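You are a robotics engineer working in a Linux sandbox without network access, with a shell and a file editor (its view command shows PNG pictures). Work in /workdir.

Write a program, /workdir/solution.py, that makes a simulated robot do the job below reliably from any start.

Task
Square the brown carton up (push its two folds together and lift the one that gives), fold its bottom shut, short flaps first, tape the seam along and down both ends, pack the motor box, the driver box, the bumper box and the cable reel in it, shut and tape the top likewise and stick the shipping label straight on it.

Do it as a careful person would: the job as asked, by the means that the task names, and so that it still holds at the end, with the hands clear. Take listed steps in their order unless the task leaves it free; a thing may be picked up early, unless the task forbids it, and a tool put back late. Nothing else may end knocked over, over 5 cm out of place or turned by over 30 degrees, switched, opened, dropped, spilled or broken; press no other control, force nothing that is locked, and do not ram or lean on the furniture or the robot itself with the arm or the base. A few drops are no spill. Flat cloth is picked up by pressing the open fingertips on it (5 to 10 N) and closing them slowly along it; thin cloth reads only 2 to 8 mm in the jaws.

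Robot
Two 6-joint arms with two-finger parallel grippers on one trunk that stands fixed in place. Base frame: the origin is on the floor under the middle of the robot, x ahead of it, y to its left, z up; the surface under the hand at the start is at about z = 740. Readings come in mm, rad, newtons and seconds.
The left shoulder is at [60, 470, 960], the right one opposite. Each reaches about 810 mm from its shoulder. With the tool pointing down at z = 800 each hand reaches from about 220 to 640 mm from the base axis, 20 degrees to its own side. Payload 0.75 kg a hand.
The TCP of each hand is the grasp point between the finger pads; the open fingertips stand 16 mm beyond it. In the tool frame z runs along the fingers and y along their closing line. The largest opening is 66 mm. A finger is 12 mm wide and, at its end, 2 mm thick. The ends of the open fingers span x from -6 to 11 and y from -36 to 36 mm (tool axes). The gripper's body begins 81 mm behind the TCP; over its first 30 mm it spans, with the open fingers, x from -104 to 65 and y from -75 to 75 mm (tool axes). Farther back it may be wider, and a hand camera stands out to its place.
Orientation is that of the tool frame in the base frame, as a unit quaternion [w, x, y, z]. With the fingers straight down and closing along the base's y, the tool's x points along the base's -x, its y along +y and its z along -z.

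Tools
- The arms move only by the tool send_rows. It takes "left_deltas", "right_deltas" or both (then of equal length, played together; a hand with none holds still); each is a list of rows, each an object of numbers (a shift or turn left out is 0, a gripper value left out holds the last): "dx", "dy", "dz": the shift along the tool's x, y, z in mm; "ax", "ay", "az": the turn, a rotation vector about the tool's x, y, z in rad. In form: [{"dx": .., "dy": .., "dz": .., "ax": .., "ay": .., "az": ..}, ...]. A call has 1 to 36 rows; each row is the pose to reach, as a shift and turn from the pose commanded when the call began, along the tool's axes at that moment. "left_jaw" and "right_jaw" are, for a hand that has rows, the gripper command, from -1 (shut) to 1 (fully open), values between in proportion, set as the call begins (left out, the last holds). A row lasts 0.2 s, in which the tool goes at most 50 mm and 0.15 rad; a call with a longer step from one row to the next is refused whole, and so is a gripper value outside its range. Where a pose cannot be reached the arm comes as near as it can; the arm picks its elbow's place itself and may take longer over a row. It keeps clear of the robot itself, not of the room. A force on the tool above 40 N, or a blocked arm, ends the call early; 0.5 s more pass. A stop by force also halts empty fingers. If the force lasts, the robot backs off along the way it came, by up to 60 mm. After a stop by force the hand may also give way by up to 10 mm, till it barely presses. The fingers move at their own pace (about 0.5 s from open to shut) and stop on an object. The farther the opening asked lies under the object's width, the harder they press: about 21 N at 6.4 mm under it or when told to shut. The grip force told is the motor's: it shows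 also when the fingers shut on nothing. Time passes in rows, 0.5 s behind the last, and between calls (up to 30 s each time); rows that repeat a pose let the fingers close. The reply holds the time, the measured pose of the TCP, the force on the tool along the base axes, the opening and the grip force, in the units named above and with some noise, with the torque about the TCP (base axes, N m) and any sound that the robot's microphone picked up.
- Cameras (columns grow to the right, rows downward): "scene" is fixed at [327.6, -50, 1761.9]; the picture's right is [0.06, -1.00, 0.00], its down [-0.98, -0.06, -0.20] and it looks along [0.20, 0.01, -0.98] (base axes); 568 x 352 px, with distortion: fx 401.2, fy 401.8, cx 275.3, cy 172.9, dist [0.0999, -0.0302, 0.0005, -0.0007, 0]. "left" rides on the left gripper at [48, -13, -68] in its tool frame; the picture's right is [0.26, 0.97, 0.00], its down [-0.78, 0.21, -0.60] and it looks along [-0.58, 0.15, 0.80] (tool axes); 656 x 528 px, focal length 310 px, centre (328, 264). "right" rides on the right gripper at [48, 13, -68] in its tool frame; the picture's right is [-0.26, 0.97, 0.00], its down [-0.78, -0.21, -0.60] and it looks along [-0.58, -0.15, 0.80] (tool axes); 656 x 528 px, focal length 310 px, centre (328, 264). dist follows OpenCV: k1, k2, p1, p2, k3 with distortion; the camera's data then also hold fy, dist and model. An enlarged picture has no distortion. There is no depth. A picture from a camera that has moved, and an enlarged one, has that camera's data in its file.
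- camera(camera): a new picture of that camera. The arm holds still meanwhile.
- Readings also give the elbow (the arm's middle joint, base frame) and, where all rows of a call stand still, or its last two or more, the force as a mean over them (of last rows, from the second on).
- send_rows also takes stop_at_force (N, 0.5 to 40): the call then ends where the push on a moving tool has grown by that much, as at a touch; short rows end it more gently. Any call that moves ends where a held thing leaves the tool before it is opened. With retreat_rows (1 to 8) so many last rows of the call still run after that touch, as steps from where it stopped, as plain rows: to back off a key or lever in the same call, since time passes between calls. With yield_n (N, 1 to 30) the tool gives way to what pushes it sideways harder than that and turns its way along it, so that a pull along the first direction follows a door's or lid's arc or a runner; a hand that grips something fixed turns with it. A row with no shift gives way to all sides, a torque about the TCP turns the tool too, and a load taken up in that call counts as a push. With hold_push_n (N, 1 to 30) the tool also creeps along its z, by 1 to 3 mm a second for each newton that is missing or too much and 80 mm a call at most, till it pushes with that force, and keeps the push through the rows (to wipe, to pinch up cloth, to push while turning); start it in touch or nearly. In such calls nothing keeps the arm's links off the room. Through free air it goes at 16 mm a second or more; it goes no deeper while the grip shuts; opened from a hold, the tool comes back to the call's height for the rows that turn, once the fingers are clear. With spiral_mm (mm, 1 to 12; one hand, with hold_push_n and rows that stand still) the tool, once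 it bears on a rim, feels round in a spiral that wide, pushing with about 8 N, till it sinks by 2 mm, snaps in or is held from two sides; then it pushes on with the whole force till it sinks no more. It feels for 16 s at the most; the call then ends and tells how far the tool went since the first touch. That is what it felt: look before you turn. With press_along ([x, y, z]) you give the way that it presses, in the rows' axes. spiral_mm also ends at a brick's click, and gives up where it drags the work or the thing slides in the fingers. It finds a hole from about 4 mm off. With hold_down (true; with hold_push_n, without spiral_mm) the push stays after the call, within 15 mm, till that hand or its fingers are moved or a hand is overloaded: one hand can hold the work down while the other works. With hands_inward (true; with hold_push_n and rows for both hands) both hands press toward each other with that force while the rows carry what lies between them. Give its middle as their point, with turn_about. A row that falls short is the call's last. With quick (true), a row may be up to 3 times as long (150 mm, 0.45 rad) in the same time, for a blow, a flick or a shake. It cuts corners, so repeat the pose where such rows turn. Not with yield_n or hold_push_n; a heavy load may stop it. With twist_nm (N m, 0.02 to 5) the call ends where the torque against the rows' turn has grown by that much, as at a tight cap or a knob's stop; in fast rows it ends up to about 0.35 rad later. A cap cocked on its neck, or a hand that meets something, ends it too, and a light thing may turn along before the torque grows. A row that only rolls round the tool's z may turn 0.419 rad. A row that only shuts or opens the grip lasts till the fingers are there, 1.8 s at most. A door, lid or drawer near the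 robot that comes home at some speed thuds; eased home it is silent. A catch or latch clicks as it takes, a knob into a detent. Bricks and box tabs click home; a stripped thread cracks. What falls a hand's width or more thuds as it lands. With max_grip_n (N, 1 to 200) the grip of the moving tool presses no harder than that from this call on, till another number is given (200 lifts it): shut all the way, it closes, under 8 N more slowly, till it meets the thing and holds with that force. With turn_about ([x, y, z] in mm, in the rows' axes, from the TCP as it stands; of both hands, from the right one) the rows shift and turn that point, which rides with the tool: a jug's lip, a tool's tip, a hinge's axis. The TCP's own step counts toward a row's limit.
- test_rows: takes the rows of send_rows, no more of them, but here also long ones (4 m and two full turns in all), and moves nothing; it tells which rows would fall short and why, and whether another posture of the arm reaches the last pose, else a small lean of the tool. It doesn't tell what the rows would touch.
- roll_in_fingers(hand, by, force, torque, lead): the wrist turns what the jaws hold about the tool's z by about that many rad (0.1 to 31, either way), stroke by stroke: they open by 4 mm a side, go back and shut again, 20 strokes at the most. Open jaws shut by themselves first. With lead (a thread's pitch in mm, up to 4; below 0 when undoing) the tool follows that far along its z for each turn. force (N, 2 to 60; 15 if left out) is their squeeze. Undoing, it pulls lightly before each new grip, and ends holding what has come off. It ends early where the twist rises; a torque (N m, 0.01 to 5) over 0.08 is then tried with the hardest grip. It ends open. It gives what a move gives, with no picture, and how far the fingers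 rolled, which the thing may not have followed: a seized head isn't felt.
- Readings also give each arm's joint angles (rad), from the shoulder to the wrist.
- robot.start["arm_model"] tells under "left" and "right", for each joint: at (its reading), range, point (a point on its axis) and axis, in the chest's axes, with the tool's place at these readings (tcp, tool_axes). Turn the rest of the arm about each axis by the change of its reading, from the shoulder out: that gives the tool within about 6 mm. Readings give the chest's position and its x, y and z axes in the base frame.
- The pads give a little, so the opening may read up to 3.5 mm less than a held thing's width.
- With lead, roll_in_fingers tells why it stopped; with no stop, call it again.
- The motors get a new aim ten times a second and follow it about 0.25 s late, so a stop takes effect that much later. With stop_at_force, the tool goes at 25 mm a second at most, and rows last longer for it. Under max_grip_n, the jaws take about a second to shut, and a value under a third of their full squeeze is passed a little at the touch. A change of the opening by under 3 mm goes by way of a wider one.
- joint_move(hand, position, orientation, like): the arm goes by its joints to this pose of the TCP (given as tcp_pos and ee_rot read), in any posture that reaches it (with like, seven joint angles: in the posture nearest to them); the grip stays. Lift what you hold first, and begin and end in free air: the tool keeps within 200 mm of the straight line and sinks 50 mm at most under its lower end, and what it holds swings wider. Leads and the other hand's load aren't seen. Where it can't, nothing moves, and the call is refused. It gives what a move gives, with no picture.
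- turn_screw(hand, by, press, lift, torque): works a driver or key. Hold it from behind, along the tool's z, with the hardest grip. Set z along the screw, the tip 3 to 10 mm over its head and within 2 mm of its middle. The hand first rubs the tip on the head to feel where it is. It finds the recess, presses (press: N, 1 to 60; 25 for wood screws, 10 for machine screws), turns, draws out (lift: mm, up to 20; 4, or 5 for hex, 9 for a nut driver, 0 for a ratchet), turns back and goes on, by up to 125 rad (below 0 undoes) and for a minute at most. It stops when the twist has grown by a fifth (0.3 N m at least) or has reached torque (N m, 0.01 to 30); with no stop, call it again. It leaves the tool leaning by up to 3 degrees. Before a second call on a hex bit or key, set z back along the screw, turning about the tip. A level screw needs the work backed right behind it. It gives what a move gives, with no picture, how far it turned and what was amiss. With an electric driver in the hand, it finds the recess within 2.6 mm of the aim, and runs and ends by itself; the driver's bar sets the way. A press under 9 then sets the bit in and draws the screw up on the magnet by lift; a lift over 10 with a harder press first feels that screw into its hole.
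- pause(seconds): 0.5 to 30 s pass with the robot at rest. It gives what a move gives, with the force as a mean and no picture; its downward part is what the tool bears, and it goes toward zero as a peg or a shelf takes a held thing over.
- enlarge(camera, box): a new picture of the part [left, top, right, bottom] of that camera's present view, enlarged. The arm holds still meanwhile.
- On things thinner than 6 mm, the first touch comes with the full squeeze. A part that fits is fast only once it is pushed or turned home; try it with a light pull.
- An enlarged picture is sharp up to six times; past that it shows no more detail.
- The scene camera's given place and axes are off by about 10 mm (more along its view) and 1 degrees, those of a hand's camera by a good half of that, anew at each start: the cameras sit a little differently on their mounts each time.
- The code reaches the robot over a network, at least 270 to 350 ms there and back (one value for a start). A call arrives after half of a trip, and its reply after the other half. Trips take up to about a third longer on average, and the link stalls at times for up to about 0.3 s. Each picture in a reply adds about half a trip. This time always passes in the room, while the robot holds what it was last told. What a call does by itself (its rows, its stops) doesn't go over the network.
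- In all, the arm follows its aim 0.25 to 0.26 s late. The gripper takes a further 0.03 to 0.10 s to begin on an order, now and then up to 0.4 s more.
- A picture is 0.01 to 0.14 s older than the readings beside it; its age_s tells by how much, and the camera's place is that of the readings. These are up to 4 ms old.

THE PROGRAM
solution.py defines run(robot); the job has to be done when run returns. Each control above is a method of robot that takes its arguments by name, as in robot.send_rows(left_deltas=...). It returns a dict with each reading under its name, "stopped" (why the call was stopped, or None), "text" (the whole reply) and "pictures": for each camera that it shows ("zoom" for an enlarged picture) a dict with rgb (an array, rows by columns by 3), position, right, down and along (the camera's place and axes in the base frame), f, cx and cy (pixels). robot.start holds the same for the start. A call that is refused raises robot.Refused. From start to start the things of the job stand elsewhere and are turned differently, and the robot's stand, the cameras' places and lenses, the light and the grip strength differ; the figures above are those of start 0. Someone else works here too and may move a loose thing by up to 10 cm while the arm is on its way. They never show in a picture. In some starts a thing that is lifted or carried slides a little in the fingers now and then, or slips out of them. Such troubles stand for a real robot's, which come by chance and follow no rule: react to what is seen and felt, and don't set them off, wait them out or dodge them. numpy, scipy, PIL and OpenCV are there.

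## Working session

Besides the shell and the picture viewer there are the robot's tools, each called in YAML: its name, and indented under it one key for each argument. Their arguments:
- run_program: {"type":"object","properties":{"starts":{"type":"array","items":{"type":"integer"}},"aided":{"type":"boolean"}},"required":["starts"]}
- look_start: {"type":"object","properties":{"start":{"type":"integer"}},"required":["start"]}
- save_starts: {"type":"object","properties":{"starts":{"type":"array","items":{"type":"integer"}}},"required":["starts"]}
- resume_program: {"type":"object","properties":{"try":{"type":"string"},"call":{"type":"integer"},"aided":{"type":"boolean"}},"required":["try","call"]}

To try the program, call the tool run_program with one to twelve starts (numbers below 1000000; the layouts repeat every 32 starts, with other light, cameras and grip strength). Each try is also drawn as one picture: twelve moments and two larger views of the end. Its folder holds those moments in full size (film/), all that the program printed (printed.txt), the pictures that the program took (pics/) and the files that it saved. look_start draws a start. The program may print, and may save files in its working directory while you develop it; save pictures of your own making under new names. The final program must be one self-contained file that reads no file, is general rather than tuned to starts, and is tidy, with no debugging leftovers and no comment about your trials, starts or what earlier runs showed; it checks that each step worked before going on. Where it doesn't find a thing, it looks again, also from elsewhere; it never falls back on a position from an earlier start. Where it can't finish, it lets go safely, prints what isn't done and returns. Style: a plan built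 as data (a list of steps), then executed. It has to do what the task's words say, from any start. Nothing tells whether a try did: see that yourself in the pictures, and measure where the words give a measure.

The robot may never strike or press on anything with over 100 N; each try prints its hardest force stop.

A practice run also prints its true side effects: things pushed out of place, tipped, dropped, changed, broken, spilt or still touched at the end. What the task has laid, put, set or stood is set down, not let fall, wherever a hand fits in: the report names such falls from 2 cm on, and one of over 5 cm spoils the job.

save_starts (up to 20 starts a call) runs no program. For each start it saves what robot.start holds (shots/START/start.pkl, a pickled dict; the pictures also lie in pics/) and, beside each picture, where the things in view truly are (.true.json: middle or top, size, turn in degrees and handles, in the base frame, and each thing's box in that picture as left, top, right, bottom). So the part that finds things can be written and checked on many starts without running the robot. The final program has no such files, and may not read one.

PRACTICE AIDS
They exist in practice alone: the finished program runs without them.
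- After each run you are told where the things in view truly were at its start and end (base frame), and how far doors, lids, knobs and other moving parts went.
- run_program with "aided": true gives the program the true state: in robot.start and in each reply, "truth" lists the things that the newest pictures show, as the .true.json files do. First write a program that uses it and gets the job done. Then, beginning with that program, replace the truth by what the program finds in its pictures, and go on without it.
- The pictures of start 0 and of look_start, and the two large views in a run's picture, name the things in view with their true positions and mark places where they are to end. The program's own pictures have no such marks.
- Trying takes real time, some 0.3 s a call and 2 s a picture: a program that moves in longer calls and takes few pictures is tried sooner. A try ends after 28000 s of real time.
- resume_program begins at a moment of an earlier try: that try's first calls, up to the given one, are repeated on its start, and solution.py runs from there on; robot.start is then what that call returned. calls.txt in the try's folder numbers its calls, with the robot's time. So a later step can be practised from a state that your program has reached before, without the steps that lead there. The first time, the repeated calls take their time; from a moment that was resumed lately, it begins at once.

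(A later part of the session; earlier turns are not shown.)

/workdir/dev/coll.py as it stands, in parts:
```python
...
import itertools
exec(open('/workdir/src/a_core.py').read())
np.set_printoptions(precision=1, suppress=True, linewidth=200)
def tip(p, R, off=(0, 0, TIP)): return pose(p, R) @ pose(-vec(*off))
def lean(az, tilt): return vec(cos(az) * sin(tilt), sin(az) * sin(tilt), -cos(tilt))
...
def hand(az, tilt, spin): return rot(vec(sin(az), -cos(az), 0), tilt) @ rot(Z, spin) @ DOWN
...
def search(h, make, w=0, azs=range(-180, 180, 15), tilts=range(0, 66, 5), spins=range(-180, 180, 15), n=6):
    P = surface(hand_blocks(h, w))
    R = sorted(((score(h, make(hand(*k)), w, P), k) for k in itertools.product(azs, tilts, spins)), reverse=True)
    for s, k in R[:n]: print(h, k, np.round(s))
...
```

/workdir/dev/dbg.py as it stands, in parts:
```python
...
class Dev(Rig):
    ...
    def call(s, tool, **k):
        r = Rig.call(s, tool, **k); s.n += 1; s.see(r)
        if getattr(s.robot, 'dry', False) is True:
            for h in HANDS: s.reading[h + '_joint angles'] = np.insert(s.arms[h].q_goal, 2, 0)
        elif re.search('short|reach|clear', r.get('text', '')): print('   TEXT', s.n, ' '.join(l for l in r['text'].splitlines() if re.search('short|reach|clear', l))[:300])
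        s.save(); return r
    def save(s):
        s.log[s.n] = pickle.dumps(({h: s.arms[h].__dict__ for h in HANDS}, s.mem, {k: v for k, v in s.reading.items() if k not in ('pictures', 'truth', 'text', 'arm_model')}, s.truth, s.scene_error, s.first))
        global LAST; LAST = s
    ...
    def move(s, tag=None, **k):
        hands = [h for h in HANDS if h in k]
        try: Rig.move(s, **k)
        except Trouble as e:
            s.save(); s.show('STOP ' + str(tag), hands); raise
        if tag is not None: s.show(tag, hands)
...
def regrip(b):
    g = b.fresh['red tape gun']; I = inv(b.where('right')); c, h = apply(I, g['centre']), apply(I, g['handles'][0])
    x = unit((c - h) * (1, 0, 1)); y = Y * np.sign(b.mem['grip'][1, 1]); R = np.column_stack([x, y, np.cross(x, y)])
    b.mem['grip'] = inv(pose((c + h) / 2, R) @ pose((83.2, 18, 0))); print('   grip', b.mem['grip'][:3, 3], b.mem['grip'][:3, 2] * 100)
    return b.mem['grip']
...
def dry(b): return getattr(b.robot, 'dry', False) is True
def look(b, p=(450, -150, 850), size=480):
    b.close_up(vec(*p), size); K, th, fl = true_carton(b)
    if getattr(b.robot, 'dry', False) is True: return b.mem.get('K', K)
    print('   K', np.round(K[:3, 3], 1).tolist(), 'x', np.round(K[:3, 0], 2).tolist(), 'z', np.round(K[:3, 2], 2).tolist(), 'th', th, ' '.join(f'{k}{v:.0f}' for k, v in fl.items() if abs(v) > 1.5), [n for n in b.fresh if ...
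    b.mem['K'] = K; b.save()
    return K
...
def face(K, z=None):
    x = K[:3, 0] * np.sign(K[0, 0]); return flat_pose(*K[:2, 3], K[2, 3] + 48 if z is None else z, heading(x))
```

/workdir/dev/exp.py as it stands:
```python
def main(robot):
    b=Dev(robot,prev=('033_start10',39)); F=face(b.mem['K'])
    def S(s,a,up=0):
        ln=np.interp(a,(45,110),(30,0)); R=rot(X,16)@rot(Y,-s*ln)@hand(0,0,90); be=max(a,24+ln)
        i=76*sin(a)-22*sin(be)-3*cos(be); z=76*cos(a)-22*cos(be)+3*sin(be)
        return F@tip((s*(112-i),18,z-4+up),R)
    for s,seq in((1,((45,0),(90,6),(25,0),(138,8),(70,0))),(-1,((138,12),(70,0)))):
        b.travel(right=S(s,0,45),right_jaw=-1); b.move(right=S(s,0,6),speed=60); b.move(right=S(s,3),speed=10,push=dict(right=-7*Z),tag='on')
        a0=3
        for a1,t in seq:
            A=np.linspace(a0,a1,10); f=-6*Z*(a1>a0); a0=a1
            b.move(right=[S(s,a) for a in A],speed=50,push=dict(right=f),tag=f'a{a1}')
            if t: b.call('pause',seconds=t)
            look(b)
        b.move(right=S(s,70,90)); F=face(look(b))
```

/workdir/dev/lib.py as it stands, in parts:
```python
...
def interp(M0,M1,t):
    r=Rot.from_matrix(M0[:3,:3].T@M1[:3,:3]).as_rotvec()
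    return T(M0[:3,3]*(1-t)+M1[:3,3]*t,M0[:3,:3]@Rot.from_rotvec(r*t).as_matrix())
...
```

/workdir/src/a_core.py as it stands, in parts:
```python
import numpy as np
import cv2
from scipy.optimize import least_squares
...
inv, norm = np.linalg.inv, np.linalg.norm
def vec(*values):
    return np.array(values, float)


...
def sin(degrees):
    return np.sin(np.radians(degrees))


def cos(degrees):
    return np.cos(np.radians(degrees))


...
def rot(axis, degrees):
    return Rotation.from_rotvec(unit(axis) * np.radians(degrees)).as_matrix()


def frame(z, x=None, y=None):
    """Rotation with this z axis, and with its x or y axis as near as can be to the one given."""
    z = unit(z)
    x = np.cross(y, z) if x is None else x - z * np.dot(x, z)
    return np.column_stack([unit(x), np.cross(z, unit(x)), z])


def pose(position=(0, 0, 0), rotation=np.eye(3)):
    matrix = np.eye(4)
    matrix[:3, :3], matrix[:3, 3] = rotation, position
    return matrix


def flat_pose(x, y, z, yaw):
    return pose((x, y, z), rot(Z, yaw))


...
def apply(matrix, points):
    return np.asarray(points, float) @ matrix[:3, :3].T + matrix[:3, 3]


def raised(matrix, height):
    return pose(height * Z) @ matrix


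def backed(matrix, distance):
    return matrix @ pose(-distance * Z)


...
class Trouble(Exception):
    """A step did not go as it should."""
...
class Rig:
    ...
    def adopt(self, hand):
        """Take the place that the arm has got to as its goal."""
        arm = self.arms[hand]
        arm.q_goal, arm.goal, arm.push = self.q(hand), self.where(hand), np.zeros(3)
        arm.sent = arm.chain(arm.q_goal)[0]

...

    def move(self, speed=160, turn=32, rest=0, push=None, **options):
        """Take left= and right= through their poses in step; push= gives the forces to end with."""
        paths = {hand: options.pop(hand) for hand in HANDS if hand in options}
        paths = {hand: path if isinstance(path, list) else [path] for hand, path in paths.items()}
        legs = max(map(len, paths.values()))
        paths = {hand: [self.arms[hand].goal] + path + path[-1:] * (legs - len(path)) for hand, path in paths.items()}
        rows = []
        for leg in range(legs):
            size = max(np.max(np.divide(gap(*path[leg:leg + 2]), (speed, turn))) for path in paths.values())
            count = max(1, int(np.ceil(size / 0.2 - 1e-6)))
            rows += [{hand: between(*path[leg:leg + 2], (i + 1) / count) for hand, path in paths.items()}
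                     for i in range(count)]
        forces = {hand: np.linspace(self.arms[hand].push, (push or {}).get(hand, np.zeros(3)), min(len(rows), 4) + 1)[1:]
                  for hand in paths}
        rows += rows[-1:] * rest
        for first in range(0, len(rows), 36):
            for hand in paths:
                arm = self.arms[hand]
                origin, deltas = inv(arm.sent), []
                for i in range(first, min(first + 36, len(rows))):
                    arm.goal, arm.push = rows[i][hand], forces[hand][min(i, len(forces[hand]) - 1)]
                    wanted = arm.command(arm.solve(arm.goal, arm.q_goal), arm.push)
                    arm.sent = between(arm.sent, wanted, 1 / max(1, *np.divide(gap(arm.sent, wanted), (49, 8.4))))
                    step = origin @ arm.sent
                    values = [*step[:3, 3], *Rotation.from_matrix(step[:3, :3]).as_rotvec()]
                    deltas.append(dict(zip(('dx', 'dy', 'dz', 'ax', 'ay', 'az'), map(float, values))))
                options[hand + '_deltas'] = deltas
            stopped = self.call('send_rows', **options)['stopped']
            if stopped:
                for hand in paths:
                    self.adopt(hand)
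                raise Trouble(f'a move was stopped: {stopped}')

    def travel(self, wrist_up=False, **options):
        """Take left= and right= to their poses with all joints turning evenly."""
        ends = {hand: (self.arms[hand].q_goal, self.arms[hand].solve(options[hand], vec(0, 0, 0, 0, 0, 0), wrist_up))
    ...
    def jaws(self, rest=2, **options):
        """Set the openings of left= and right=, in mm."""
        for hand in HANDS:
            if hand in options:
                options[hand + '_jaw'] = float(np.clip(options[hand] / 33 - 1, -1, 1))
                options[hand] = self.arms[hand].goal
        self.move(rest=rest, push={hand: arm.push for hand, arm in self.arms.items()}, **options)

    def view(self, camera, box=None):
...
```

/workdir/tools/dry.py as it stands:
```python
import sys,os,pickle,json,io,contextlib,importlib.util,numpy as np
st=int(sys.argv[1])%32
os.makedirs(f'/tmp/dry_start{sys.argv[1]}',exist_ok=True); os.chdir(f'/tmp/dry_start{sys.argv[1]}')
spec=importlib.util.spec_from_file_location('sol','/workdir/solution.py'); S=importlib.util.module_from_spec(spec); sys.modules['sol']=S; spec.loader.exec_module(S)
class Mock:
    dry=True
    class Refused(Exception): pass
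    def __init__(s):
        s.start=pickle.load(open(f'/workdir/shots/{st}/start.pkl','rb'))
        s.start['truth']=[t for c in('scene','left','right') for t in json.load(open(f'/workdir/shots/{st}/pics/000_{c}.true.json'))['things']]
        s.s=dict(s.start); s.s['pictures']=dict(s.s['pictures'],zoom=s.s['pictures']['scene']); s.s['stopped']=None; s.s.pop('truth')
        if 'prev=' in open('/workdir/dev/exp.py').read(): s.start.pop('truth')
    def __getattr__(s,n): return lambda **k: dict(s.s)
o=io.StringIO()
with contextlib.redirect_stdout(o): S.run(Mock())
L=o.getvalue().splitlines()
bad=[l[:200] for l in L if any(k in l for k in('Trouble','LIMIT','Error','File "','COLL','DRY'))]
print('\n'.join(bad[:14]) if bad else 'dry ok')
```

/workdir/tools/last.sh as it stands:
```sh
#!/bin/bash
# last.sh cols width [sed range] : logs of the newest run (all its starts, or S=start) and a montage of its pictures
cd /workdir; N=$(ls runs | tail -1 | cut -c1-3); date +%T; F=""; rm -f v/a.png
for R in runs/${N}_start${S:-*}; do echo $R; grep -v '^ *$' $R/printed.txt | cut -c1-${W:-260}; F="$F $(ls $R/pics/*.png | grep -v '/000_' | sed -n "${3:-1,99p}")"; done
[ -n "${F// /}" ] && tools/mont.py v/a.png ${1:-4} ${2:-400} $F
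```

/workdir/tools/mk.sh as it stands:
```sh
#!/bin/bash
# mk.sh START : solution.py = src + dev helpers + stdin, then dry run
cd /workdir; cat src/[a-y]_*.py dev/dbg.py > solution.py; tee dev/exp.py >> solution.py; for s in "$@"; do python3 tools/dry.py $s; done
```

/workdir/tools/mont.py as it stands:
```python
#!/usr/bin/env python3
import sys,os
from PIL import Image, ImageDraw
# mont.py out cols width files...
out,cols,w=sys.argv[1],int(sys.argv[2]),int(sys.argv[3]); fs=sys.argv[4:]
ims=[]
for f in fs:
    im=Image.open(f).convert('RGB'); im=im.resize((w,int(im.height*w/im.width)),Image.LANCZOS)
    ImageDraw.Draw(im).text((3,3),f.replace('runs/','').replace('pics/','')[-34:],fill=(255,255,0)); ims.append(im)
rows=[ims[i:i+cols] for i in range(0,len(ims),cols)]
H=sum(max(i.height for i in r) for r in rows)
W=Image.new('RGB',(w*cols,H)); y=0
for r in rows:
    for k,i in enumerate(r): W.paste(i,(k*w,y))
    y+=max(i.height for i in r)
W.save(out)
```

```bash
cd /workdir && tools/last.sh 5 320
```

```text
16:06:33
runs/034_start10
[42 t=92] on |r p[527 -217 988] e[3.5 -5. 0.8] F[2 1 10] w0.0
[43 t=95] a45 |r p[487 -182 965] e[1.8 -2.3 0.3] F[2 0 6] w0.0
   K [422.2, -146.8, 864.0] x [0.77, -0.64, -0.0] z [-0.0, -0.0, -1.0] th 88.4 lB47 
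[45 t=98] a90 |r p[475 -177 923] e[1.3 -6.4 -3.4] F[-1 -2 5] w0.0
   K [420.5, -145.7, 864.0] x [0.77, -0.64, -0.0] z [-0.0, 0.0, -1.0] th 89.7 lB98 
[48 t=109] a25 |r p[502 -193 983] e[0.3 0.3 3. ] F[-1 0 -3] w0.0
   K [418.4, -144.0, 864.0] x [0.77, -0.64, -0.0] z [-0.0, -0.0, -1.0] th 87.7 lB57 
[50 t=114] a138 |r p[483 -179 882] e[-4.6 3.2 -3. ] F[-1 2 4] w0.0
   K [433.3, -154.0, 864.0] x [0.75, -0.66, 0.0] z [0.0, -0.0, -1.0] th 87.1 lB131 
[53 t=126] a70 |r p[475 -173 944] e[-0.9 -1.1 0.2] F[1 1 -4] w0.0
   K [440.0, -157.7, 864.0] x [0.75, -0.66, 0.0] z [-0.0, -0.0, -1.0] th 87.4 lB79 
   K [440.0, -157.7, 864.0] x [0.75, -0.66, 0.0] z [-0.0, -0.0, -1.0] th 87.4 lB79 
[59 t=134] on |r p[358 -67 988] e[-1.3 1.4 1.3] F[-1 2 8] w0.0
[60 t=139] a138 |r p[396 -104 883] e[2.1 -5.3 -2.6] F[1 0 5] w0.0
   K [434.5, -150.9, 864.0] x [0.76, -0.66, -0.0] z [0.0, 0.0, -1.0] th 87.5 lB78 rB135 
[63 t=155] a70 |r p[406 -109 944] e[0.1 0. -0.2] F[-6 -3 -1] w0.0
   K [429.5, -143.4, 864.0] x [0.75, -0.66, 0.0] z [0.0, -0.0, -1.0] th 87.5 lB78 rB81 
   K [429.5, -143.4, 864.0] x [0.75, -0.66, 0.0] z [0.0, -0.0, -1.0] th 87.5 lB78 rB81 
```

View /workdir/v/a.png

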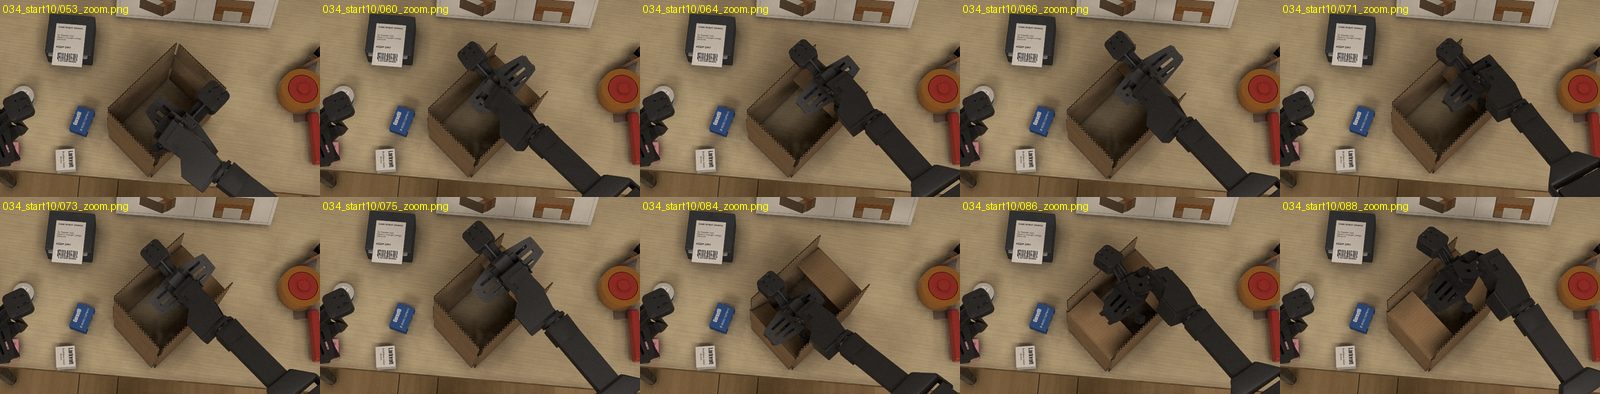

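```bash
cd /workdir
tools/mk.sh 10 <<'EOF'
def main(robot):
    b=Dev(robot,prev=('034_start10',66)); F=face(b.mem['K'])
    def S(s,a,up=0):
        ln=np.interp(a,(45,90),(30,15)); R=rot(X,s*ln)@hand(0,0,0); be=max(a,24+ln)
        i=76*sin(a)-20*sin(be)-3*cos(be); z=76*cos(a)-20*cos(be)+3*sin(be)
        return F@tip((0,s*(77-i),z+up),R)
    for s in (-1,1):
        b.travel(right=S(s,0,45),right_jaw=-1); b.move(right=S(s,0,6),speed=60); b.move(right=S(s,3),speed=10,push=dict(right=-7*Z),tag='on')
        a0=3
        for a1,t in ((45,0),(92,4),(50,0)):
            A=np.linspace(a0,a1,10); f=-7*Z*(a1>a0); a0=a1
            b.move(right=[S(s,a) for a in A],speed=50,push=dict(right=f),tag=f'a{a1}')
            if t: b.call('pause',seconds=t)
            K=look(b)
        b.move(right=S(s,50,70)); F=face(K)
    L=lambda z: F@tip((-75,0,z),hand(0,38,0))
    G=flat_pose(504,-513,769,5)@pose((36.5,9.5,0))
    grip=pose((-78,-26,-2),frame(lean(0,25),y=Y)); b.mem['grip']=grip; b.mem['G']=G
    b.travel(right=raised(backed(G@grip,90),150)); b.travel(right=backed(G@grip,90),left=L(70),left_jaw=.35,right_jaw=1); b.view('left')
    b.move(left=L(30),speed=40); b.move(left=L(4),speed=20,push=dict(left=-15*Z),tag='hold'); look(b); b.view('left')
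    b.move(right=G@grip,speed=60,tag='at'); b.jaws(right=0,rest=4,tag='shut')
    b.arms['right'].load=(3.0,apply(inv(grip),(0,-5,0)))
    b.move(right=raised(G@grip,60),speed=40,rest=5,tag='lift'); b.move(right=raised(G@grip,200)); b.view('right')
    if not dry(b): regrip(b)
    b.save()
EOF
```

```text
LIMIT/JUMP right [ 410.4 -165.  1011.8] [0.73, 0.85, 0.47, -0.04, 2.29, 1.43] [0.73, 0.81, 0.63, -0.04, 2.18, 1.44]
  File "/workdir/solution.py", line 485, in main
  File "/workdir/solution.py", line 396, in move
  File "/workdir/solution.py", line 283, in move
  File "/workdir/solution.py", line 416, in solve
  File "/workdir/solution.py", line 167, in solve
    raise Trouble(f'the {self.name} arm cannot reach {np.round(target[:3, 3])}')
sol.Trouble: the right arm cannot reach [ 410. -165. 1035.]
```

```bash
cd /workdir && sed -e 's/ln=np.interp(a,(45,90),(30,15)); R=rot(X,s\*ln)@hand(0,0,0); be=max(a,24+ln)/ln=np.interp(a,(45,90),(17,5)); R=rot(X,s*ln)@hand(180,30,180); be=max(a,33+ln)/; s/F@tip((0,s\*(77-i)/F@tip((-15,s*(77-i)/' dev/exp.py > /tmp/e.py && tools/mk.sh 10 < /tmp/e.py
```

```text
dry ok
```

resume_program:
  try: "034_start10"
  call: 66
  aided: true

```text
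start 10: the program ran to its end; ended at 180 s after 11 calls; force stops 0; side effects: none; picture: runs/035_start10/film.png
truly, at the start (base frame, mm): brown carton middle [470.0, -125.0, 742.0], turned -90.0 degrees; motor box middle [311.0, 81.0, 759.0], turned -171.0 degrees; brown carton inside top [428.0, -125.0, 818.0], turned -90.0 degrees; driver box middle [320.0, 238.0, 751.0], turned 98.0 degrees; bumper box middle [414.0, 36.0, 756.0], turned -30.0 degrees; cable reel middle [467.0, 207.0, 757.0], turned -19.0 degrees; shipping label middle [600.0, 100.0, 815.0], turned -90.0 degrees; brown carton left bottom flap middle [388.0, -90.0, 748.0], turned to 0.0 degrees (shut 90.0, open 0.0); brown carton front bottom flap middle [384.0, -125.0, 742.0], turned to 0.0 degrees (shut 90.0, open 0.0); brown carton back bottom flap middle [384.0, -275.0, 751.0], turned to 0.0 degrees (shut 90.0, open 0.0); brown carton left wall middle [470.0, -90.0, 748.0], turned to 2.0 degrees (shut 90.0, open 0.0); brown carton back wall middle [470.0, -275.0, 751.0], turned to 178.0 degrees (shut 90.0, open 0.0); label feeder middle [626.0, 100.0, 777.0], turned -90.0 degrees; brown carton left top flap middle [552.0, -90.0, 748.0], turned to 0.0 degrees (shut 90.0, open 0.0); brown carton front top flap middle [556.0, -125.0, 742.0], turned to 0.0 degrees (shut 90.0, open 0.0); brown carton back top flap middle [556.0, -275.0, 751.0], turned to 0.0 degrees (shut 90.0, open 0.0)
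truly, at the end (base frame, mm): brown carton middle [534.0, -16.0, 864.0], turned 153.0 degrees; motor box middle [311.0, 81.0, 759.0], turned -171.0 degrees; brown carton inside top [498.0, -84.0, 906.0], turned 153.0 degrees; driver box middle [320.0, 238.0, 751.0], turned 98.0 degrees; bumper box middle [418.0, 58.0, 756.0], turned -9.0 degrees; cable reel middle [467.0, 207.0, 757.0], turned -19.0 degrees; shipping label middle [600.0, 100.0, 815.0], turned -90.0 degrees; brown carton back bottom flap middle [461.0, -148.0, 950.0], turned to 3.6 degrees (shut 90.0, open 0.0); brown carton right bottom flap middle [431.0, -50.0, 914.0], turned to 81.2 degrees (shut 90.0, open 0.0); brown carton back wall middle [460.0, -150.0, 864.0], turned to 91.5 degrees (shut 90.0, open 0.0); brown carton left bottom flap middle [563.0, -116.0, 916.0], turned to 78.3 degrees (shut 90.0, open 0.0); brown carton front bottom flap middle [534.0, -15.0, 950.0], turned to 0.1 degrees (shut 90.0, open 0.0); brown carton right wall middle [397.0, -32.0, 864.0], turned to 88.5 degrees (shut 90.0, open 0.0); brown carton left wall middle [596.0, -134.0, 864.0], turned to 88.5 degrees (shut 90.0, open 0.0); brown carton back top flap middle [460.0, -151.0, 778.0], turned to -0.8 degrees (shut 90.0, open 0.0); brown carton right top flap middle [398.0, -32.0, 781.0], turned to 0.2 degrees (shut 90.0, open 0.0)
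truly, parts that move: brown carton left bottom flap turns from 90 (shut) to 0 (open) degrees: 0 at the start, 0 to 131.1 on the way, 78.3 at the end; brown carton front bottom flap turns from 90 (shut) to 0 (open) degrees: 0 at the start, 0 to 0.1 on the way, 0.1 at the end; brown carton back bottom flap turns from 90 (shut) to 0 (open) degrees: 0 at the start, -0.4 to 5.2 on the way, 3.6 at the end; brown carton left wall turns from 90 (shut) to 0 (open) degrees: 2 at the start, 2 to 89.7 on the way, 88.5 at the end; brown carton back wall turns from 90 (shut) to 0 (open) degrees: 178 at the start, 90.3 to 178 on the way, 91.5 at the end; brown carton left top flap turns from 90 (shut) to 0 (open) degrees: 0 at the start, 0 to 0 on the way, -0 at the end; brown carton front top flap turns from 90 (shut) to 0 (open) degrees: 0 at the start, 0 to 1.5 on the way, 0.8 at the end; brown carton back top flap turns from 90 (shut) to 0 (open) degrees: 0 at the start, -1.3 to 1.1 on the way, -0.8 at the end
```

```bash
cd /workdir && tools/last.sh 5 320 2,99p
```

```text
16:24:30
runs/035_start10
[69 t=164] on |r p[369 -204 989] e[1.5 -0.9 -1.4] F[-7 -3 5] w0.0
[70 t=167] a45 |r p[400 -166 966] e[0.1 0.2 -2.6] F[-4 -2 0] w0.0
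   K [496.2, -83.5, 864.0] x [0.89, -0.45, 0.0] z [0.0, -0.0, -1.0] th 88.0 lB78 bB2 rB81 
[72 t=170] a92 |r p[414 -151 933] e[2.6 2.8 5.9] F[5 3 9] w0.0
   K [496.5, -82.2, 864.0] x [0.89, -0.46, -0.0] z [0.0, 0.0, -1.0] th 88.1 lB78 bB5 rB81 
[75 t=178] a50 |r p[403 -163 964] e[0.1 -0.1 0.3] F[-8 -4 -1] w0.0
   K [496.8, -82.7, 864.0] x [0.89, -0.46, -0.0] z [-0.0, -0.0, -1.0] th 88.5 lB78 bB4 rB81 
solution.py", line 478, in main
    b.travel(right=S(s,0,45),right_jaw=-1); b.move(right=S(s,0,6),speed=60); b.move(right=S(s,3),speed=10,push=dict(right=-7*Z),tag='on')
  File "solution.py", line 297, in travel
    ends = {hand: (self.arms[hand].q_goal, self.arms[hand].solve(options[hand], vec(0, 0, 0, 0, 0, 0), wrist_up))
  File "solution.py", line 416, in solve
    q = _solve(self, target, near, wrist_up)
  File "solution.py", line 167, in solve
    raise Trouble(f'the {self.name} arm cannot reach {np.round(target[:3, 3])}')
<run_path>.Trouble: the right arm cannot reach [ 532.    1. 1036.]
```

View /workdir/v/a.png

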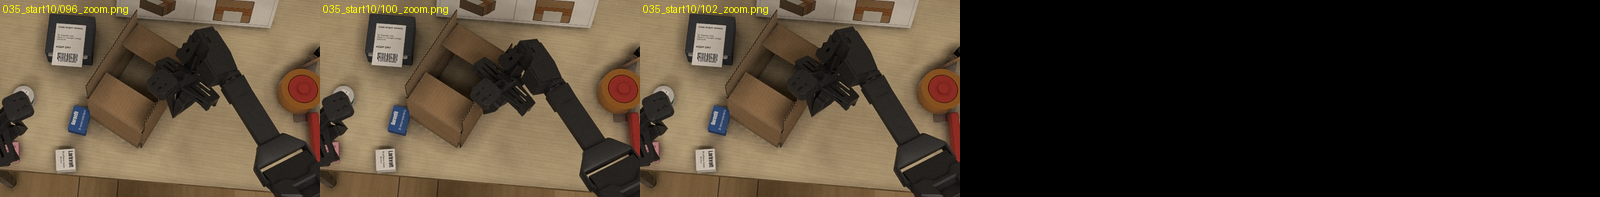

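```bash
cd /workdir && python3 - <<'EOF'
e=open('dev/exp.py').read()
a=e.index("    def S(s,a"); c=e.index("    L=lambda z")
e=e[:a]+"""    def S(s,a,out=0): return F@tip((-40,s*(77+out-60*sin(a)+7*cos(a)),60*cos(a)+4*sin(a)),hand(-10,38,0) if s>0 else hand(125,50,125))
    b.travel(left=raised(S(1,0,20),40),right=raised(S(-1,0,20),40),left_jaw=-1,right_jaw=-1); b.move(left=S(1,0,12),right=S(-1,0,12),tag='out')
    a0=0
    for a1,t in ((25,0),(55,0),(90,4),(50,0)):
        A=np.linspace(a0,a1,6); f=7*min(1,a1/40)*(a1>a0); a0=a1
        b.move(left=[S(1,a) for a in A],right=[S(-1,a) for a in A],speed=40,push={h:F[:3,:3]@vec(0,-s*cos(a1),-sin(a1))*f for h,s in(('left',1),('right',-1))},tag=f'a{a1}')
        if t: b.call('pause',seconds=t)
        K=look(b)
    b.move(left=raised(S(1,50),50),right=raised(S(-1,50,20),50)); F=face(K)
"""+e[c:]
open('/tmp/e.py','w').write(e)
EOF
tools/mk.sh 10 < /tmp/e.py
```

```text
dry ok
```

resume_program:
  try: "034_start10"
  call: 66
  aided: true

```text
start 10: the program ran to its end; ended at 168 s after 7 calls; force stops 1, the hardest at 46 N; side effects: spares carton back bottom is still touched; spares carton front bottom is still touched; picture: runs/036_start10/film.png
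truly, at the start (base frame, mm): brown carton middle [470.0, -125.0, 742.0], turned -90.0 degrees; motor box middle [311.0, 81.0, 759.0], turned -171.0 degrees; brown carton inside top [428.0, -125.0, 818.0], turned -90.0 degrees; driver box middle [320.0, 238.0, 751.0], turned 98.0 degrees; bumper box middle [414.0, 36.0, 756.0], turned -30.0 degrees; cable reel middle [467.0, 207.0, 757.0], turned -19.0 degrees; shipping label middle [600.0, 100.0, 815.0], turned -90.0 degrees; brown carton left bottom flap middle [388.0, -90.0, 748.0], turned to 0.0 degrees (shut 90.0, open 0.0); brown carton front bottom flap middle [384.0, -125.0, 742.0], turned to 0.0 degrees (shut 90.0, open 0.0); brown carton back bottom flap middle [384.0, -275.0, 751.0], turned to 0.0 degrees (shut 90.0, open 0.0); brown carton left wall middle [470.0, -90.0, 748.0], turned to 2.0 degrees (shut 90.0, open 0.0); brown carton back wall middle [470.0, -275.0, 751.0], turned to 178.0 degrees (shut 90.0, open 0.0); label feeder middle [626.0, 100.0, 777.0], turned -90.0 degrees; brown carton left top flap middle [552.0, -90.0, 748.0], turned to 0.0 degrees (shut 90.0, open 0.0); brown carton front top flap middle [556.0, -125.0, 742.0], turned to 0.0 degrees (shut 90.0, open 0.0); brown carton back top flap middle [556.0, -275.0, 751.0], turned to 0.0 degrees (shut 90.0, open 0.0)
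truly, at the end (base frame, mm): brown carton middle [509.0, -71.0, 860.0], turned 137.0 degrees; motor box middle [311.0, 81.0, 759.0], turned -171.0 degrees; brown carton inside top [456.0, -126.0, 904.0], turned 137.0 degrees; driver box middle [320.0, 238.0, 751.0], turned 98.0 degrees; bumper box middle [417.0, 51.0, 756.0], turned -15.0 degrees; cable reel middle [467.0, 207.0, 757.0], turned -19.0 degrees; shipping label middle [600.0, 100.0, 815.0], turned -90.0 degrees; brown carton back bottom flap middle [413.0, -171.0, 947.0], turned to 19.9 degrees (shut 90.0, open 0.0); brown carton front bottom flap middle [502.0, -77.0, 945.0], turned to 16.2 degrees (shut 90.0, open 0.0); brown carton right bottom flap middle [403.0, -75.0, 911.0], turned to 82.1 degrees (shut 90.0, open 0.0); brown carton back wall middle [403.0, -182.0, 863.0], turned to 90.2 degrees (shut 90.0, open 0.0); brown carton left bottom flap middle [510.0, -176.0, 912.0], turned to 81.4 degrees (shut 90.0, open 0.0); brown carton right wall middle [374.0, -50.0, 862.0], turned to 89.8 degrees (shut 90.0, open 0.0); brown carton left wall middle [537.0, -203.0, 862.0], turned to 89.8 degrees (shut 90.0, open 0.0); brown carton back top flap middle [398.0, -187.0, 777.0], turned to -7.9 degrees (shut 90.0, open 0.0); brown carton front top flap middle [499.0, -81.0, 776.0], turned to 18.8 degrees (shut 90.0, open 0.0)
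truly, parts that move: brown carton left bottom flap turns from 90 (shut) to 0 (open) degrees: 0 at the start, 0 to 81.4 on the way, 81.4 at the end; brown carton front bottom flap turns from 90 (shut) to 0 (open) degrees: 0 at the start, 0 to 17.5 on the way, 16.2 at the end; brown carton back bottom flap turns from 90 (shut) to 0 (open) degrees: 0 at the start, -0.4 to 19.9 on the way, 19.9 at the end; brown carton left wall turns from 90 (shut) to 0 (open) degrees: 2 at the start, 2 to 89.8 on the way, 89.8 at the end; brown carton back wall turns from 90 (shut) to 0 (open) degrees: 178 at the start, 90.2 to 178 on the way, 90.2 at the end; brown carton left top flap turns from 90 (shut) to 0 (open) degrees: 0 at the start, 0 to 0 on the way, 0 at the end; brown carton front top flap turns from 90 (shut) to 0 (open) degrees: 0 at the start, 0 to 19.5 on the way, 18.8 at the end; brown carton back top flap turns from 90 (shut) to 0 (open) degrees: 0 at the start, -17.6 to 0.5 on the way, -7.9 at the end
```

```bash
cd /workdir && tools/last.sh 4 360 2,99p
```

```text
16:26:27
runs/036_start10
[68 t=161] out |l p[459 -37 985] e[1.9 0.4 -0.1] F[1 -2 2] w0.0 |r p[335 -201 982] e[-0. -0.1 0. ] F[0 -1 3] w0.0
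[69 t=163] a25 |l p[447 -54 983] e[15.1 12.2 1.9] F[-3 20 1] w0.0 |r p[363 -177 980] e[3.4 -4.4 1.3] F[-12 -13 5] w0.0
   K [435.8, -142.5, 864.0] x [0.74, -0.67, 0.0] z [0.0, 0.0, -1.0] th 89.6 lB79 bB17 bT-2 rB81 fB14 fT3 
[71 t=166] a55 |l p[468 -44 979] e[54. 41.3 16.2] F[0 29 14] w0.0 |r p[382 -159 975] e[4.9 -5.9 14.6] F[-20 -24 20] w0.0
   K [452.8, -127.0, 860.5] x [0.73, -0.68, -0.0] z [-0.0, -0.0, -1.0] th 89.7 lB80 bB19 bT-18 rB82 fB18 fT20 
[73 t=168] STOP a90 |l p[476 -41 979] e[0. 0. 0.] F[-2 5 2] w0.0 |r p[386 -155 977] e[0. 0. 0.] F[1 -2 2] w0.0
):
  File "solution.py", line 425, in run
    try: main(robot)
  File "solution.py", line 478, in main
    b.move(left=[S(1,a) for a in A],right=[S(-1,a) for a in A],speed=40,push={h:F[:3,:3]@vec(0,-s*cos(a1),-sin(a1))*f for h,s in(('left',1),('right',-1))},tag=f'a{a1}')
  File "solution.py", line 396, in move
    try: Rig.move(s, **k)
  File "solution.py", line 293, in move
    raise Trouble(f'a move was stopped: {stopped}')
<run_path>.Trouble: a move was stopped: stopped in row 4 (right hand): the force on the tool passed its limit at 46 N (the readings are from after the stop); the commande
```

View /workdir/v/a.png

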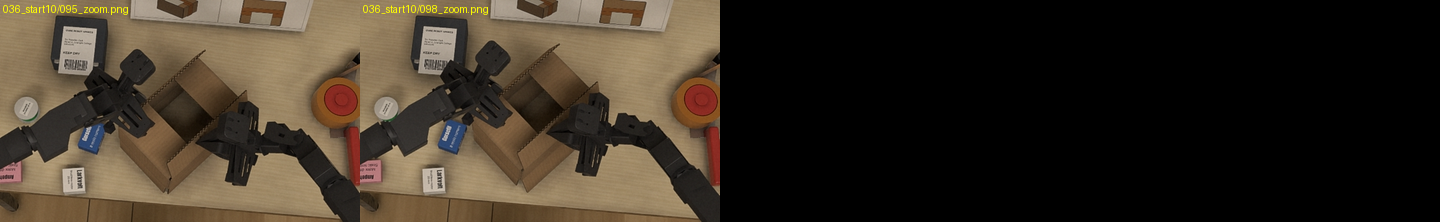

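```bash
cd /workdir
tools/mk.sh 10 <<'EOF'
def main(robot):
    b=Dev(robot,prev=('034_start10',66)); F=face(b.mem['K'])
    def S(s,w,z): return F@tip((s*(114-w/2),18,z-4),rot(X,16)@hand(0,0,90))
    for s,w in ((-1,22),(1,14)):
        b.travel(right=S(s,60,50),right_jaw=1); b.move(right=S(s,60,-30),speed=40,push=dict(right=-4*Z),tag='down')
        for v in (50,35,w): b.move(right=S(s,v,-33),right_jaw=v/33-1,speed=40,push=dict(right=-4*Z),tag=f'w{v}')
        look(b); b.call('pause',seconds=8)
        b.move(right=S(s,45,-25),right_jaw=.5,speed=40); b.move(right=S(s,50,60),speed=60); F=face(look(b))
EOF
```

```text
dry ok
```

resume_program:
  try: "034_start10"
  call: 66
  aided: true

```text
start 10: the program ran to its end; ended at 166 s after 5 calls; force stops 0; side effects: spares carton right is still touched; spares carton right bottom is still touched; picture: runs/037_start10/film.png
truly, at the start (base frame, mm): brown carton middle [470.0, -125.0, 742.0], turned -90.0 degrees; motor box middle [311.0, 81.0, 759.0], turned -171.0 degrees; brown carton inside top [428.0, -125.0, 818.0], turned -90.0 degrees; driver box middle [320.0, 238.0, 751.0], turned 98.0 degrees; bumper box middle [414.0, 36.0, 756.0], turned -30.0 degrees; cable reel middle [467.0, 207.0, 757.0], turned -19.0 degrees; shipping label middle [600.0, 100.0, 815.0], turned -90.0 degrees; brown carton left bottom flap middle [388.0, -90.0, 748.0], turned to 0.0 degrees (shut 90.0, open 0.0); brown carton front bottom flap middle [384.0, -125.0, 742.0], turned to 0.0 degrees (shut 90.0, open 0.0); brown carton back bottom flap middle [384.0, -275.0, 751.0], turned to 0.0 degrees (shut 90.0, open 0.0); brown carton left wall middle [470.0, -90.0, 748.0], turned to 2.0 degrees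 (shut 90.0, open 0.0); brown carton back wall middle [470.0, -275.0, 751.0], turned to 178.0 degrees (shut 90.0, open 0.0); label feeder middle [626.0, 100.0, 777.0], turned -90.0 degrees; brown carton left top flap middle [552.0, -90.0, 748.0], turned to 0.0 degrees (shut 90.0, open 0.0); brown carton front top flap middle [556.0, -125.0, 742.0], turned to 0.0 degrees (shut 90.0, open 0.0); brown carton back top flap middle [556.0, -275.0, 751.0], turned to 0.0 degrees (shut 90.0, open 0.0)
truly, at the end (base frame, mm): brown carton middle [486.0, -89.0, 864.0], turned 140.0 degrees; motor box middle [311.0, 81.0, 759.0], turned -171.0 degrees; brown carton inside top [437.0, -147.0, 906.0], turned 140.0 degrees; driver box middle [320.0, 238.0, 751.0], turned 98.0 degrees; bumper box middle [417.0, 51.0, 756.0], turned -15.0 degrees; cable reel middle [467.0, 207.0, 757.0], turned -19.0 degrees; shipping label middle [600.0, 100.0, 815.0], turned -90.0 degrees; brown carton right bottom flap middle [361.0, -85.0, 874.0], turned to 153.8 degrees (shut 90.0, open 0.0); brown carton right wall middle [349.0, -74.0, 864.0], turned to 87.4 degrees (shut 90.0, open 0.0); brown carton right top flap middle [349.0, -73.0, 782.0], turned to -0.0 degrees (shut 90.0, open 0.0); brown carton back wall middle [383.0, -202.0, 864.0], turned to 92.6 degrees (shut 90.0, open 0.0); brown carton front bottom flap middle [486.0, -89.0, 950.0], turned to 0.1 degrees (shut 90.0, open 0.0); brown carton back bottom flap middle [383.0, -202.0, 950.0], turned to -0.4 degrees (shut 90.0, open 0.0); brown carton front top flap middle [486.0, -89.0, 778.0], turned to 0.8 degrees (shut 90.0, open 0.0); brown carton back top flap middle [383.0, -202.0, 778.0], turned to 0.6 degrees (shut 90.0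, open 0.0); brown carton left bottom flap middle [493.0, -192.0, 916.0], turned to 78.3 degrees (shut 90.0, open 0.0)
truly, parts that move: brown carton left bottom flap turns from 90 (shut) to 0 (open) degrees: 0 at the start, 0 to 78.4 on the way, 78.3 at the end; brown carton front bottom flap turns from 90 (shut) to 0 (open) degrees: 0 at the start, 0 to 0.1 on the way, 0.1 at the end; brown carton back bottom flap turns from 90 (shut) to 0 (open) degrees: 0 at the start, -0.4 to 0 on the way, -0.4 at the end; brown carton left wall turns from 90 (shut) to 0 (open) degrees: 2 at the start, 2 to 87.5 on the way, 87.5 at the end; brown carton back wall turns from 90 (shut) to 0 (open) degrees: 178 at the start, 92.5 to 178 on the way, 92.6 at the end; brown carton left top flap turns from 90 (shut) to 0 (open) degrees: 0 at the start, 0 to 0 on the way, 0 at the end; brown carton front top flap turns from 90 (shut) to 0 (open) degrees: 0 at the start, 0 to 0.9 on the way, 0.8 at the end; brown carton back top flap turns from 90 (shut) to 0 (open) degrees: 0 at the start, 0 to 0.6 on the way, 0.6 at the end
```

```bash
cd /workdir && tools/last.sh 4 360 2,99p
```

```text
16:31:29
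runs/037_start10
[68 t=162] down |r p[375 -79 893] e[-0.5 -1.4 -0.6] F[0 1 3] w66.1
[69 t=163] w50 |r p[374 -78 888] e[1.8 -3.3 -2.4] F[1 0 4] w50.1
[70 t=165] w35 |r p[369 -74 887] e[3.2 -4.6 -3.2] F[-2 -2 3] w38.4
[71 t=166] STOP w22 |r p[365 -71 886] e[0. 0. 0.] F[1 0 1] w25.5
Traceback (most recent call last):
  File "solution.py", line 425, in run
    try: main(robot)
  File "solution.py", line 476, in main
    for v in (50,35,w): b.move(right=S(s,v,-33),right_jaw=v/33-1,speed=40,push=dict(right=-4*Z),tag=f'w{v}')
  File "solution.py", line 396, in move
    try: Rig.move(s, **k)
  File "solution.py", line 293, in move
    raise Trouble(f'a move was stopped: {stopped}')
<run_path>.Trouble: a move was stopped: stopped in row 1 (right hand): the held thing left the tool; the commanded pose is now the measured one
```

```bash
cd /workdir && python3 - <<'EOF'
s=open('src/a_core.py').read()
s=s.replace("import numpy as np\n","import re\nimport numpy as np\n",1)
s=s.replace("def move(self, speed=160, turn=32, rest=0, push=None, **options):","def move(self, speed=160, turn=32, rest=0, push=None, holding=False, **options):")
s=s.replace("        for first in range(0, len(rows), 36):\n","        first = 0\n        while first < len(rows):\n")
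s=s.replace("""            if stopped:
                for hand in paths:
                    self.adopt(hand)
                raise Trouble(f'a move was stopped: {stopped}')
""","""            if stopped:
                for hand in paths:
                    self.adopt(hand)
                if holding or 'held thing' not in stopped:
                    raise Trouble(f'a move was stopped: {stopped}')
            first += max(1, int(re.search(r'\\d+|$', stopped).group() or 36)) if stopped else 36
""")
open('src/a_core.py','w').write(s)
e=open('runs/036_start10/solution.py').read(); e=e[e.index('def main'):]
a=e.index("    def S(s,a")
e=e[:a]+"""    def S(s,w,z): return F@tip((s*(114-w/2),18,z-4),rot(X,16)@hand(0,0,90))
    for s,w in ((-1,25),(1,20)):
        b.travel(right=S(s,60,50),right_jaw=1); b.move(right=S(s,60,-33),speed=40,push=dict(right=-4*Z))
        b.move(right=S(s,w,-33),right_jaw=w/33-1,speed=40,rest=6,push=dict(right=-3*Z),tag=f'w{w}')
        look(b); b.call('pause',seconds=6)
        b.move(right=S(s,45,-25),right_jaw=.5,speed=40); b.move(right=S(s,50,60),speed=60); F=face(look(b))
    b.move(right=S(1,50,110))
"""+e[a:]
open('/tmp/e.py','w').write(e)
EOF
tools/mk.sh 10 < /tmp/e.py
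```

```text
dry ok
```

resume_program:
  try: "034_start10"
  call: 66
  aided: true

```text
start 10: the program ran to its end; ended at 241 s after 42 calls; force stops 0; side effects: spares carton back bottom is still touched; spares carton front bottom is still touched; spares gun is still touched; picture: runs/038_start10/film.png
truly, at the start (base frame, mm): brown carton middle [470.0, -125.0, 742.0], turned -90.0 degrees; motor box middle [311.0, 81.0, 759.0], turned -171.0 degrees; brown carton inside top [428.0, -125.0, 818.0], turned -90.0 degrees; driver box middle [320.0, 238.0, 751.0], turned 98.0 degrees; bumper box middle [414.0, 36.0, 756.0], turned -30.0 degrees; cable reel middle [467.0, 207.0, 757.0], turned -19.0 degrees; shipping label middle [600.0, 100.0, 815.0], turned -90.0 degrees; brown carton left bottom flap middle [388.0, -90.0, 748.0], turned to 0.0 degrees (shut 90.0, open 0.0); brown carton front bottom flap middle [384.0, -125.0, 742.0], turned to 0.0 degrees (shut 90.0, open 0.0); brown carton back bottom flap middle [384.0, -275.0, 751.0], turned to 0.0 degrees (shut 90.0, open 0.0); brown carton left wall middle [470.0, -90.0, 748.0], turned to 2.0 degrees (shut 90.0, open 0.0); brown carton back wall middle [470.0, -275.0, 751.0], turned to 178.0 degrees (shut 90.0, open 0.0); label feeder middle [626.0, 100.0, 777.0], turned -90.0 degrees; brown carton left top flap middle [552.0, -90.0, 748.0], turned to 0.0 degrees (shut 90.0, open 0.0); brown carton front top flap middle [556.0, -125.0, 742.0], turned to 0.0 degrees (shut 90.0, open 0.0); brown carton back top flap middle [556.0, -275.0, 751.0], turned to 0.0 degrees (shut 90.0, open 0.0)
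truly, at the end (base frame, mm): brown carton middle [471.0, -75.0, 864.0], turned 145.0 degrees; motor box middle [311.0, 81.0, 759.0], turned -171.0 degrees; brown carton inside top [427.0, -138.0, 906.0], turned 145.0 degrees; driver box middle [320.0, 238.0, 751.0], turned 98.0 degrees; bumper box middle [417.0, 51.0, 756.0], turned -15.0 degrees; cable reel middle [467.0, 207.0, 757.0], turned -19.0 degrees; shipping label middle [600.0, 100.0, 815.0], turned -90.0 degrees; brown carton right bottom flap middle [364.0, -96.0, 908.0], turned to 90.1 degrees (shut 90.0, open 0.0); red tape gun middle [501.0, -508.0, 964.0], turned 6.0 degrees; brown carton right wall middle [334.0, -74.0, 864.0], turned to 88.2 degrees (shut 90.0, open 0.0); brown carton back bottom flap middle [402.0, -168.0, 912.0], turned to 90.3 degrees (shut 90.0, open 0.0); brown carton front bottom flap middle [449.0, -107.0, 912.0], turned to 90.2 degrees (shut 90.0, open 0.0); brown carton back wall middle [380.0, -199.0, 864.0], turned to 91.8 degrees (shut 90.0, open 0.0); brown carton right top flap middle [334.0, -74.0, 781.0], turned to -0.0 degrees (shut 90.0, open 0.0); brown carton left bottom flap middle [487.0, -178.0, 908.0], turned to 90.2 degrees (shut 90.0, open 0.0); brown carton back top flap middle [380.0, -199.0, 778.0], turned to 0.8 degrees (shut 90.0, open 0.0)
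truly, parts that move: brown carton left bottom flap turns from 90 (shut) to 0 (open) degrees: 0 at the start, 0 to 146.7 on the way, 90.2 at the end; brown carton front bottom flap turns from 90 (shut) to 0 (open) degrees: 0 at the start, 0 to 90.2 on the way, 90.2 at the end; brown carton back bottom flap turns from 90 (shut) to 0 (open) degrees: 0 at the start, -0.4 to 90.3 on the way, 90.3 at the end; brown carton left wall turns from 90 (shut) to 0 (open) degrees: 2 at the start, 2 to 88.5 on the way, 88.5 at the end; brown carton back wall turns from 90 (shut) to 0 (open) degrees: 178 at the start, 91.5 to 178 on the way, 91.8 at the end; brown carton left top flap turns from 90 (shut) to 0 (open) degrees: 0 at the start, 0 to 0 on the way, 0 at the end; brown carton front top flap turns from 90 (shut) to 0 (open) degrees: 0 at the start, -0.1 to 1 on the way, -0.1 at the end; brown carton back top flap turns from 90 (shut) to 0 (open) degrees: 0 at the start, 0 to 2 on the way, 0.8 at the end
```

```bash
cd /workdir && tools/last.sh 4 360 5,99p
```

```text
16:34:31
runs/038_start10
[70 t=165] w25 |r p[363 -65 891] e[0.6 0.8 0.7] F[2 1 1] w26.0
   K [430.5, -139.5, 864.4] x [0.76, -0.65, -0.01] z [-0.0, 0.0, -1.0] th 87.4 lB78 rB148 
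   K [428.5, -135.9, 864.0] x [0.76, -0.65, 0.0] z [-0.0, -0.0, -1.0] th 87.4 lB78 rB88 
[78 t=185] w20 |r p[516 -187 899] e[-0.9 5.5 8.2] F[-7 -2 0] w21.0
   K [424.3, -136.7, 864.0] x [0.79, -0.62, 0.0] z [0.0, 0.0, -1.0] th 87.8 lB147 rB88 
   K [425.7, -137.0, 864.0] x [0.79, -0.62, -0.0] z [-0.0, -0.0, -1.0] th 87.8 lB89 rB88 
[86 t=202] out |l p[446 -30 987] e[-0.4 -0.6 2.2] F[1 -1 3] w0.0 |r p[336 -202 992] e[1.9 -1.3 9.7] F[1 -1 3] w0.0
[87 t=204] a25 |l p[425 -57 982] e[2. 2.6 1.1] F[-3 14 1] w0.0 |r p[362 -173 987] e[4.3 -2.5 8.9] F[-8 -8 0] w0.0
   K [427.5, -137.5, 864.0] x [0.82, -0.57, -0.0] z [0.0, 0.0, -1.0] th 87.4 lB89 bB21 rB88 fB19 
[89 t=206] a55 |l p[417 -74 965] e[9.6 6.4 2.8] F[2 10 4] w0.0 |r p[377 -150 968] e[3.3 -0.7 7.6] F[-7 -8 4] w0.0
   K [427.0, -138.2, 864.0] x [0.82, -0.57, -0.0] z [0.0, 0.0, -1.0] th 87.4 lB89 bB51 rB89 fB45 
[91 t=209] a90 |l p[412 -82 931] e[13.8 9.5 2.6] F[5 -2 9] w0.0 |r p[385 -138 934] e[2.4 -0.1 8. ] F[-3 -2 5] w0.0
   K [426.0, -138.5, 864.0] x [0.82, -0.58, 0.0] z [0.0, -0.0, -1.0] th 88.3 lB90 bB86 rB90 fB90 
[94 t=217] a50 |l p[410 -78 971] e[0.4 -0.7 4.3] F[0 -1 -2] w0.0 |r p[372 -151 974] e[0.7 1.8 10.6] F[6 3 -1] w0.0
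   K [424.5, -139.0, 864.0] x [0.82, -0.57, -0.0] z [-0.0, -0.0, -1.0] th 88.5 lB89 bB49 bT2 rB88 fB52 
[101 t=230] hold |l p[356 -88 929] e[0.8 2.9 0.5] F[4 -6 18] w43.7
   K [425.8, -137.1, 864.0] x [0.82, -0.57, 0.0] z [0.0, 0.0, -1.0] th 88.2 lB90 bB90 rB90 fB90 
[104 t=233] at |r p[471 -529 770] e[6.7 4.3 2.8] F[-4 1 2] w65.5
[105 t=236] shut |r p[473 -529 770] e[8.6 4.4 3. ] F[-3 1 4] w21.8
[106 t=239] lift |r p[471 -528 832] e[7.3 5.5 5.4] F[0 1 -8] w21.8
   grip [-70.  -25.9   0.4] [ 63.9   0.  -77. ]
```

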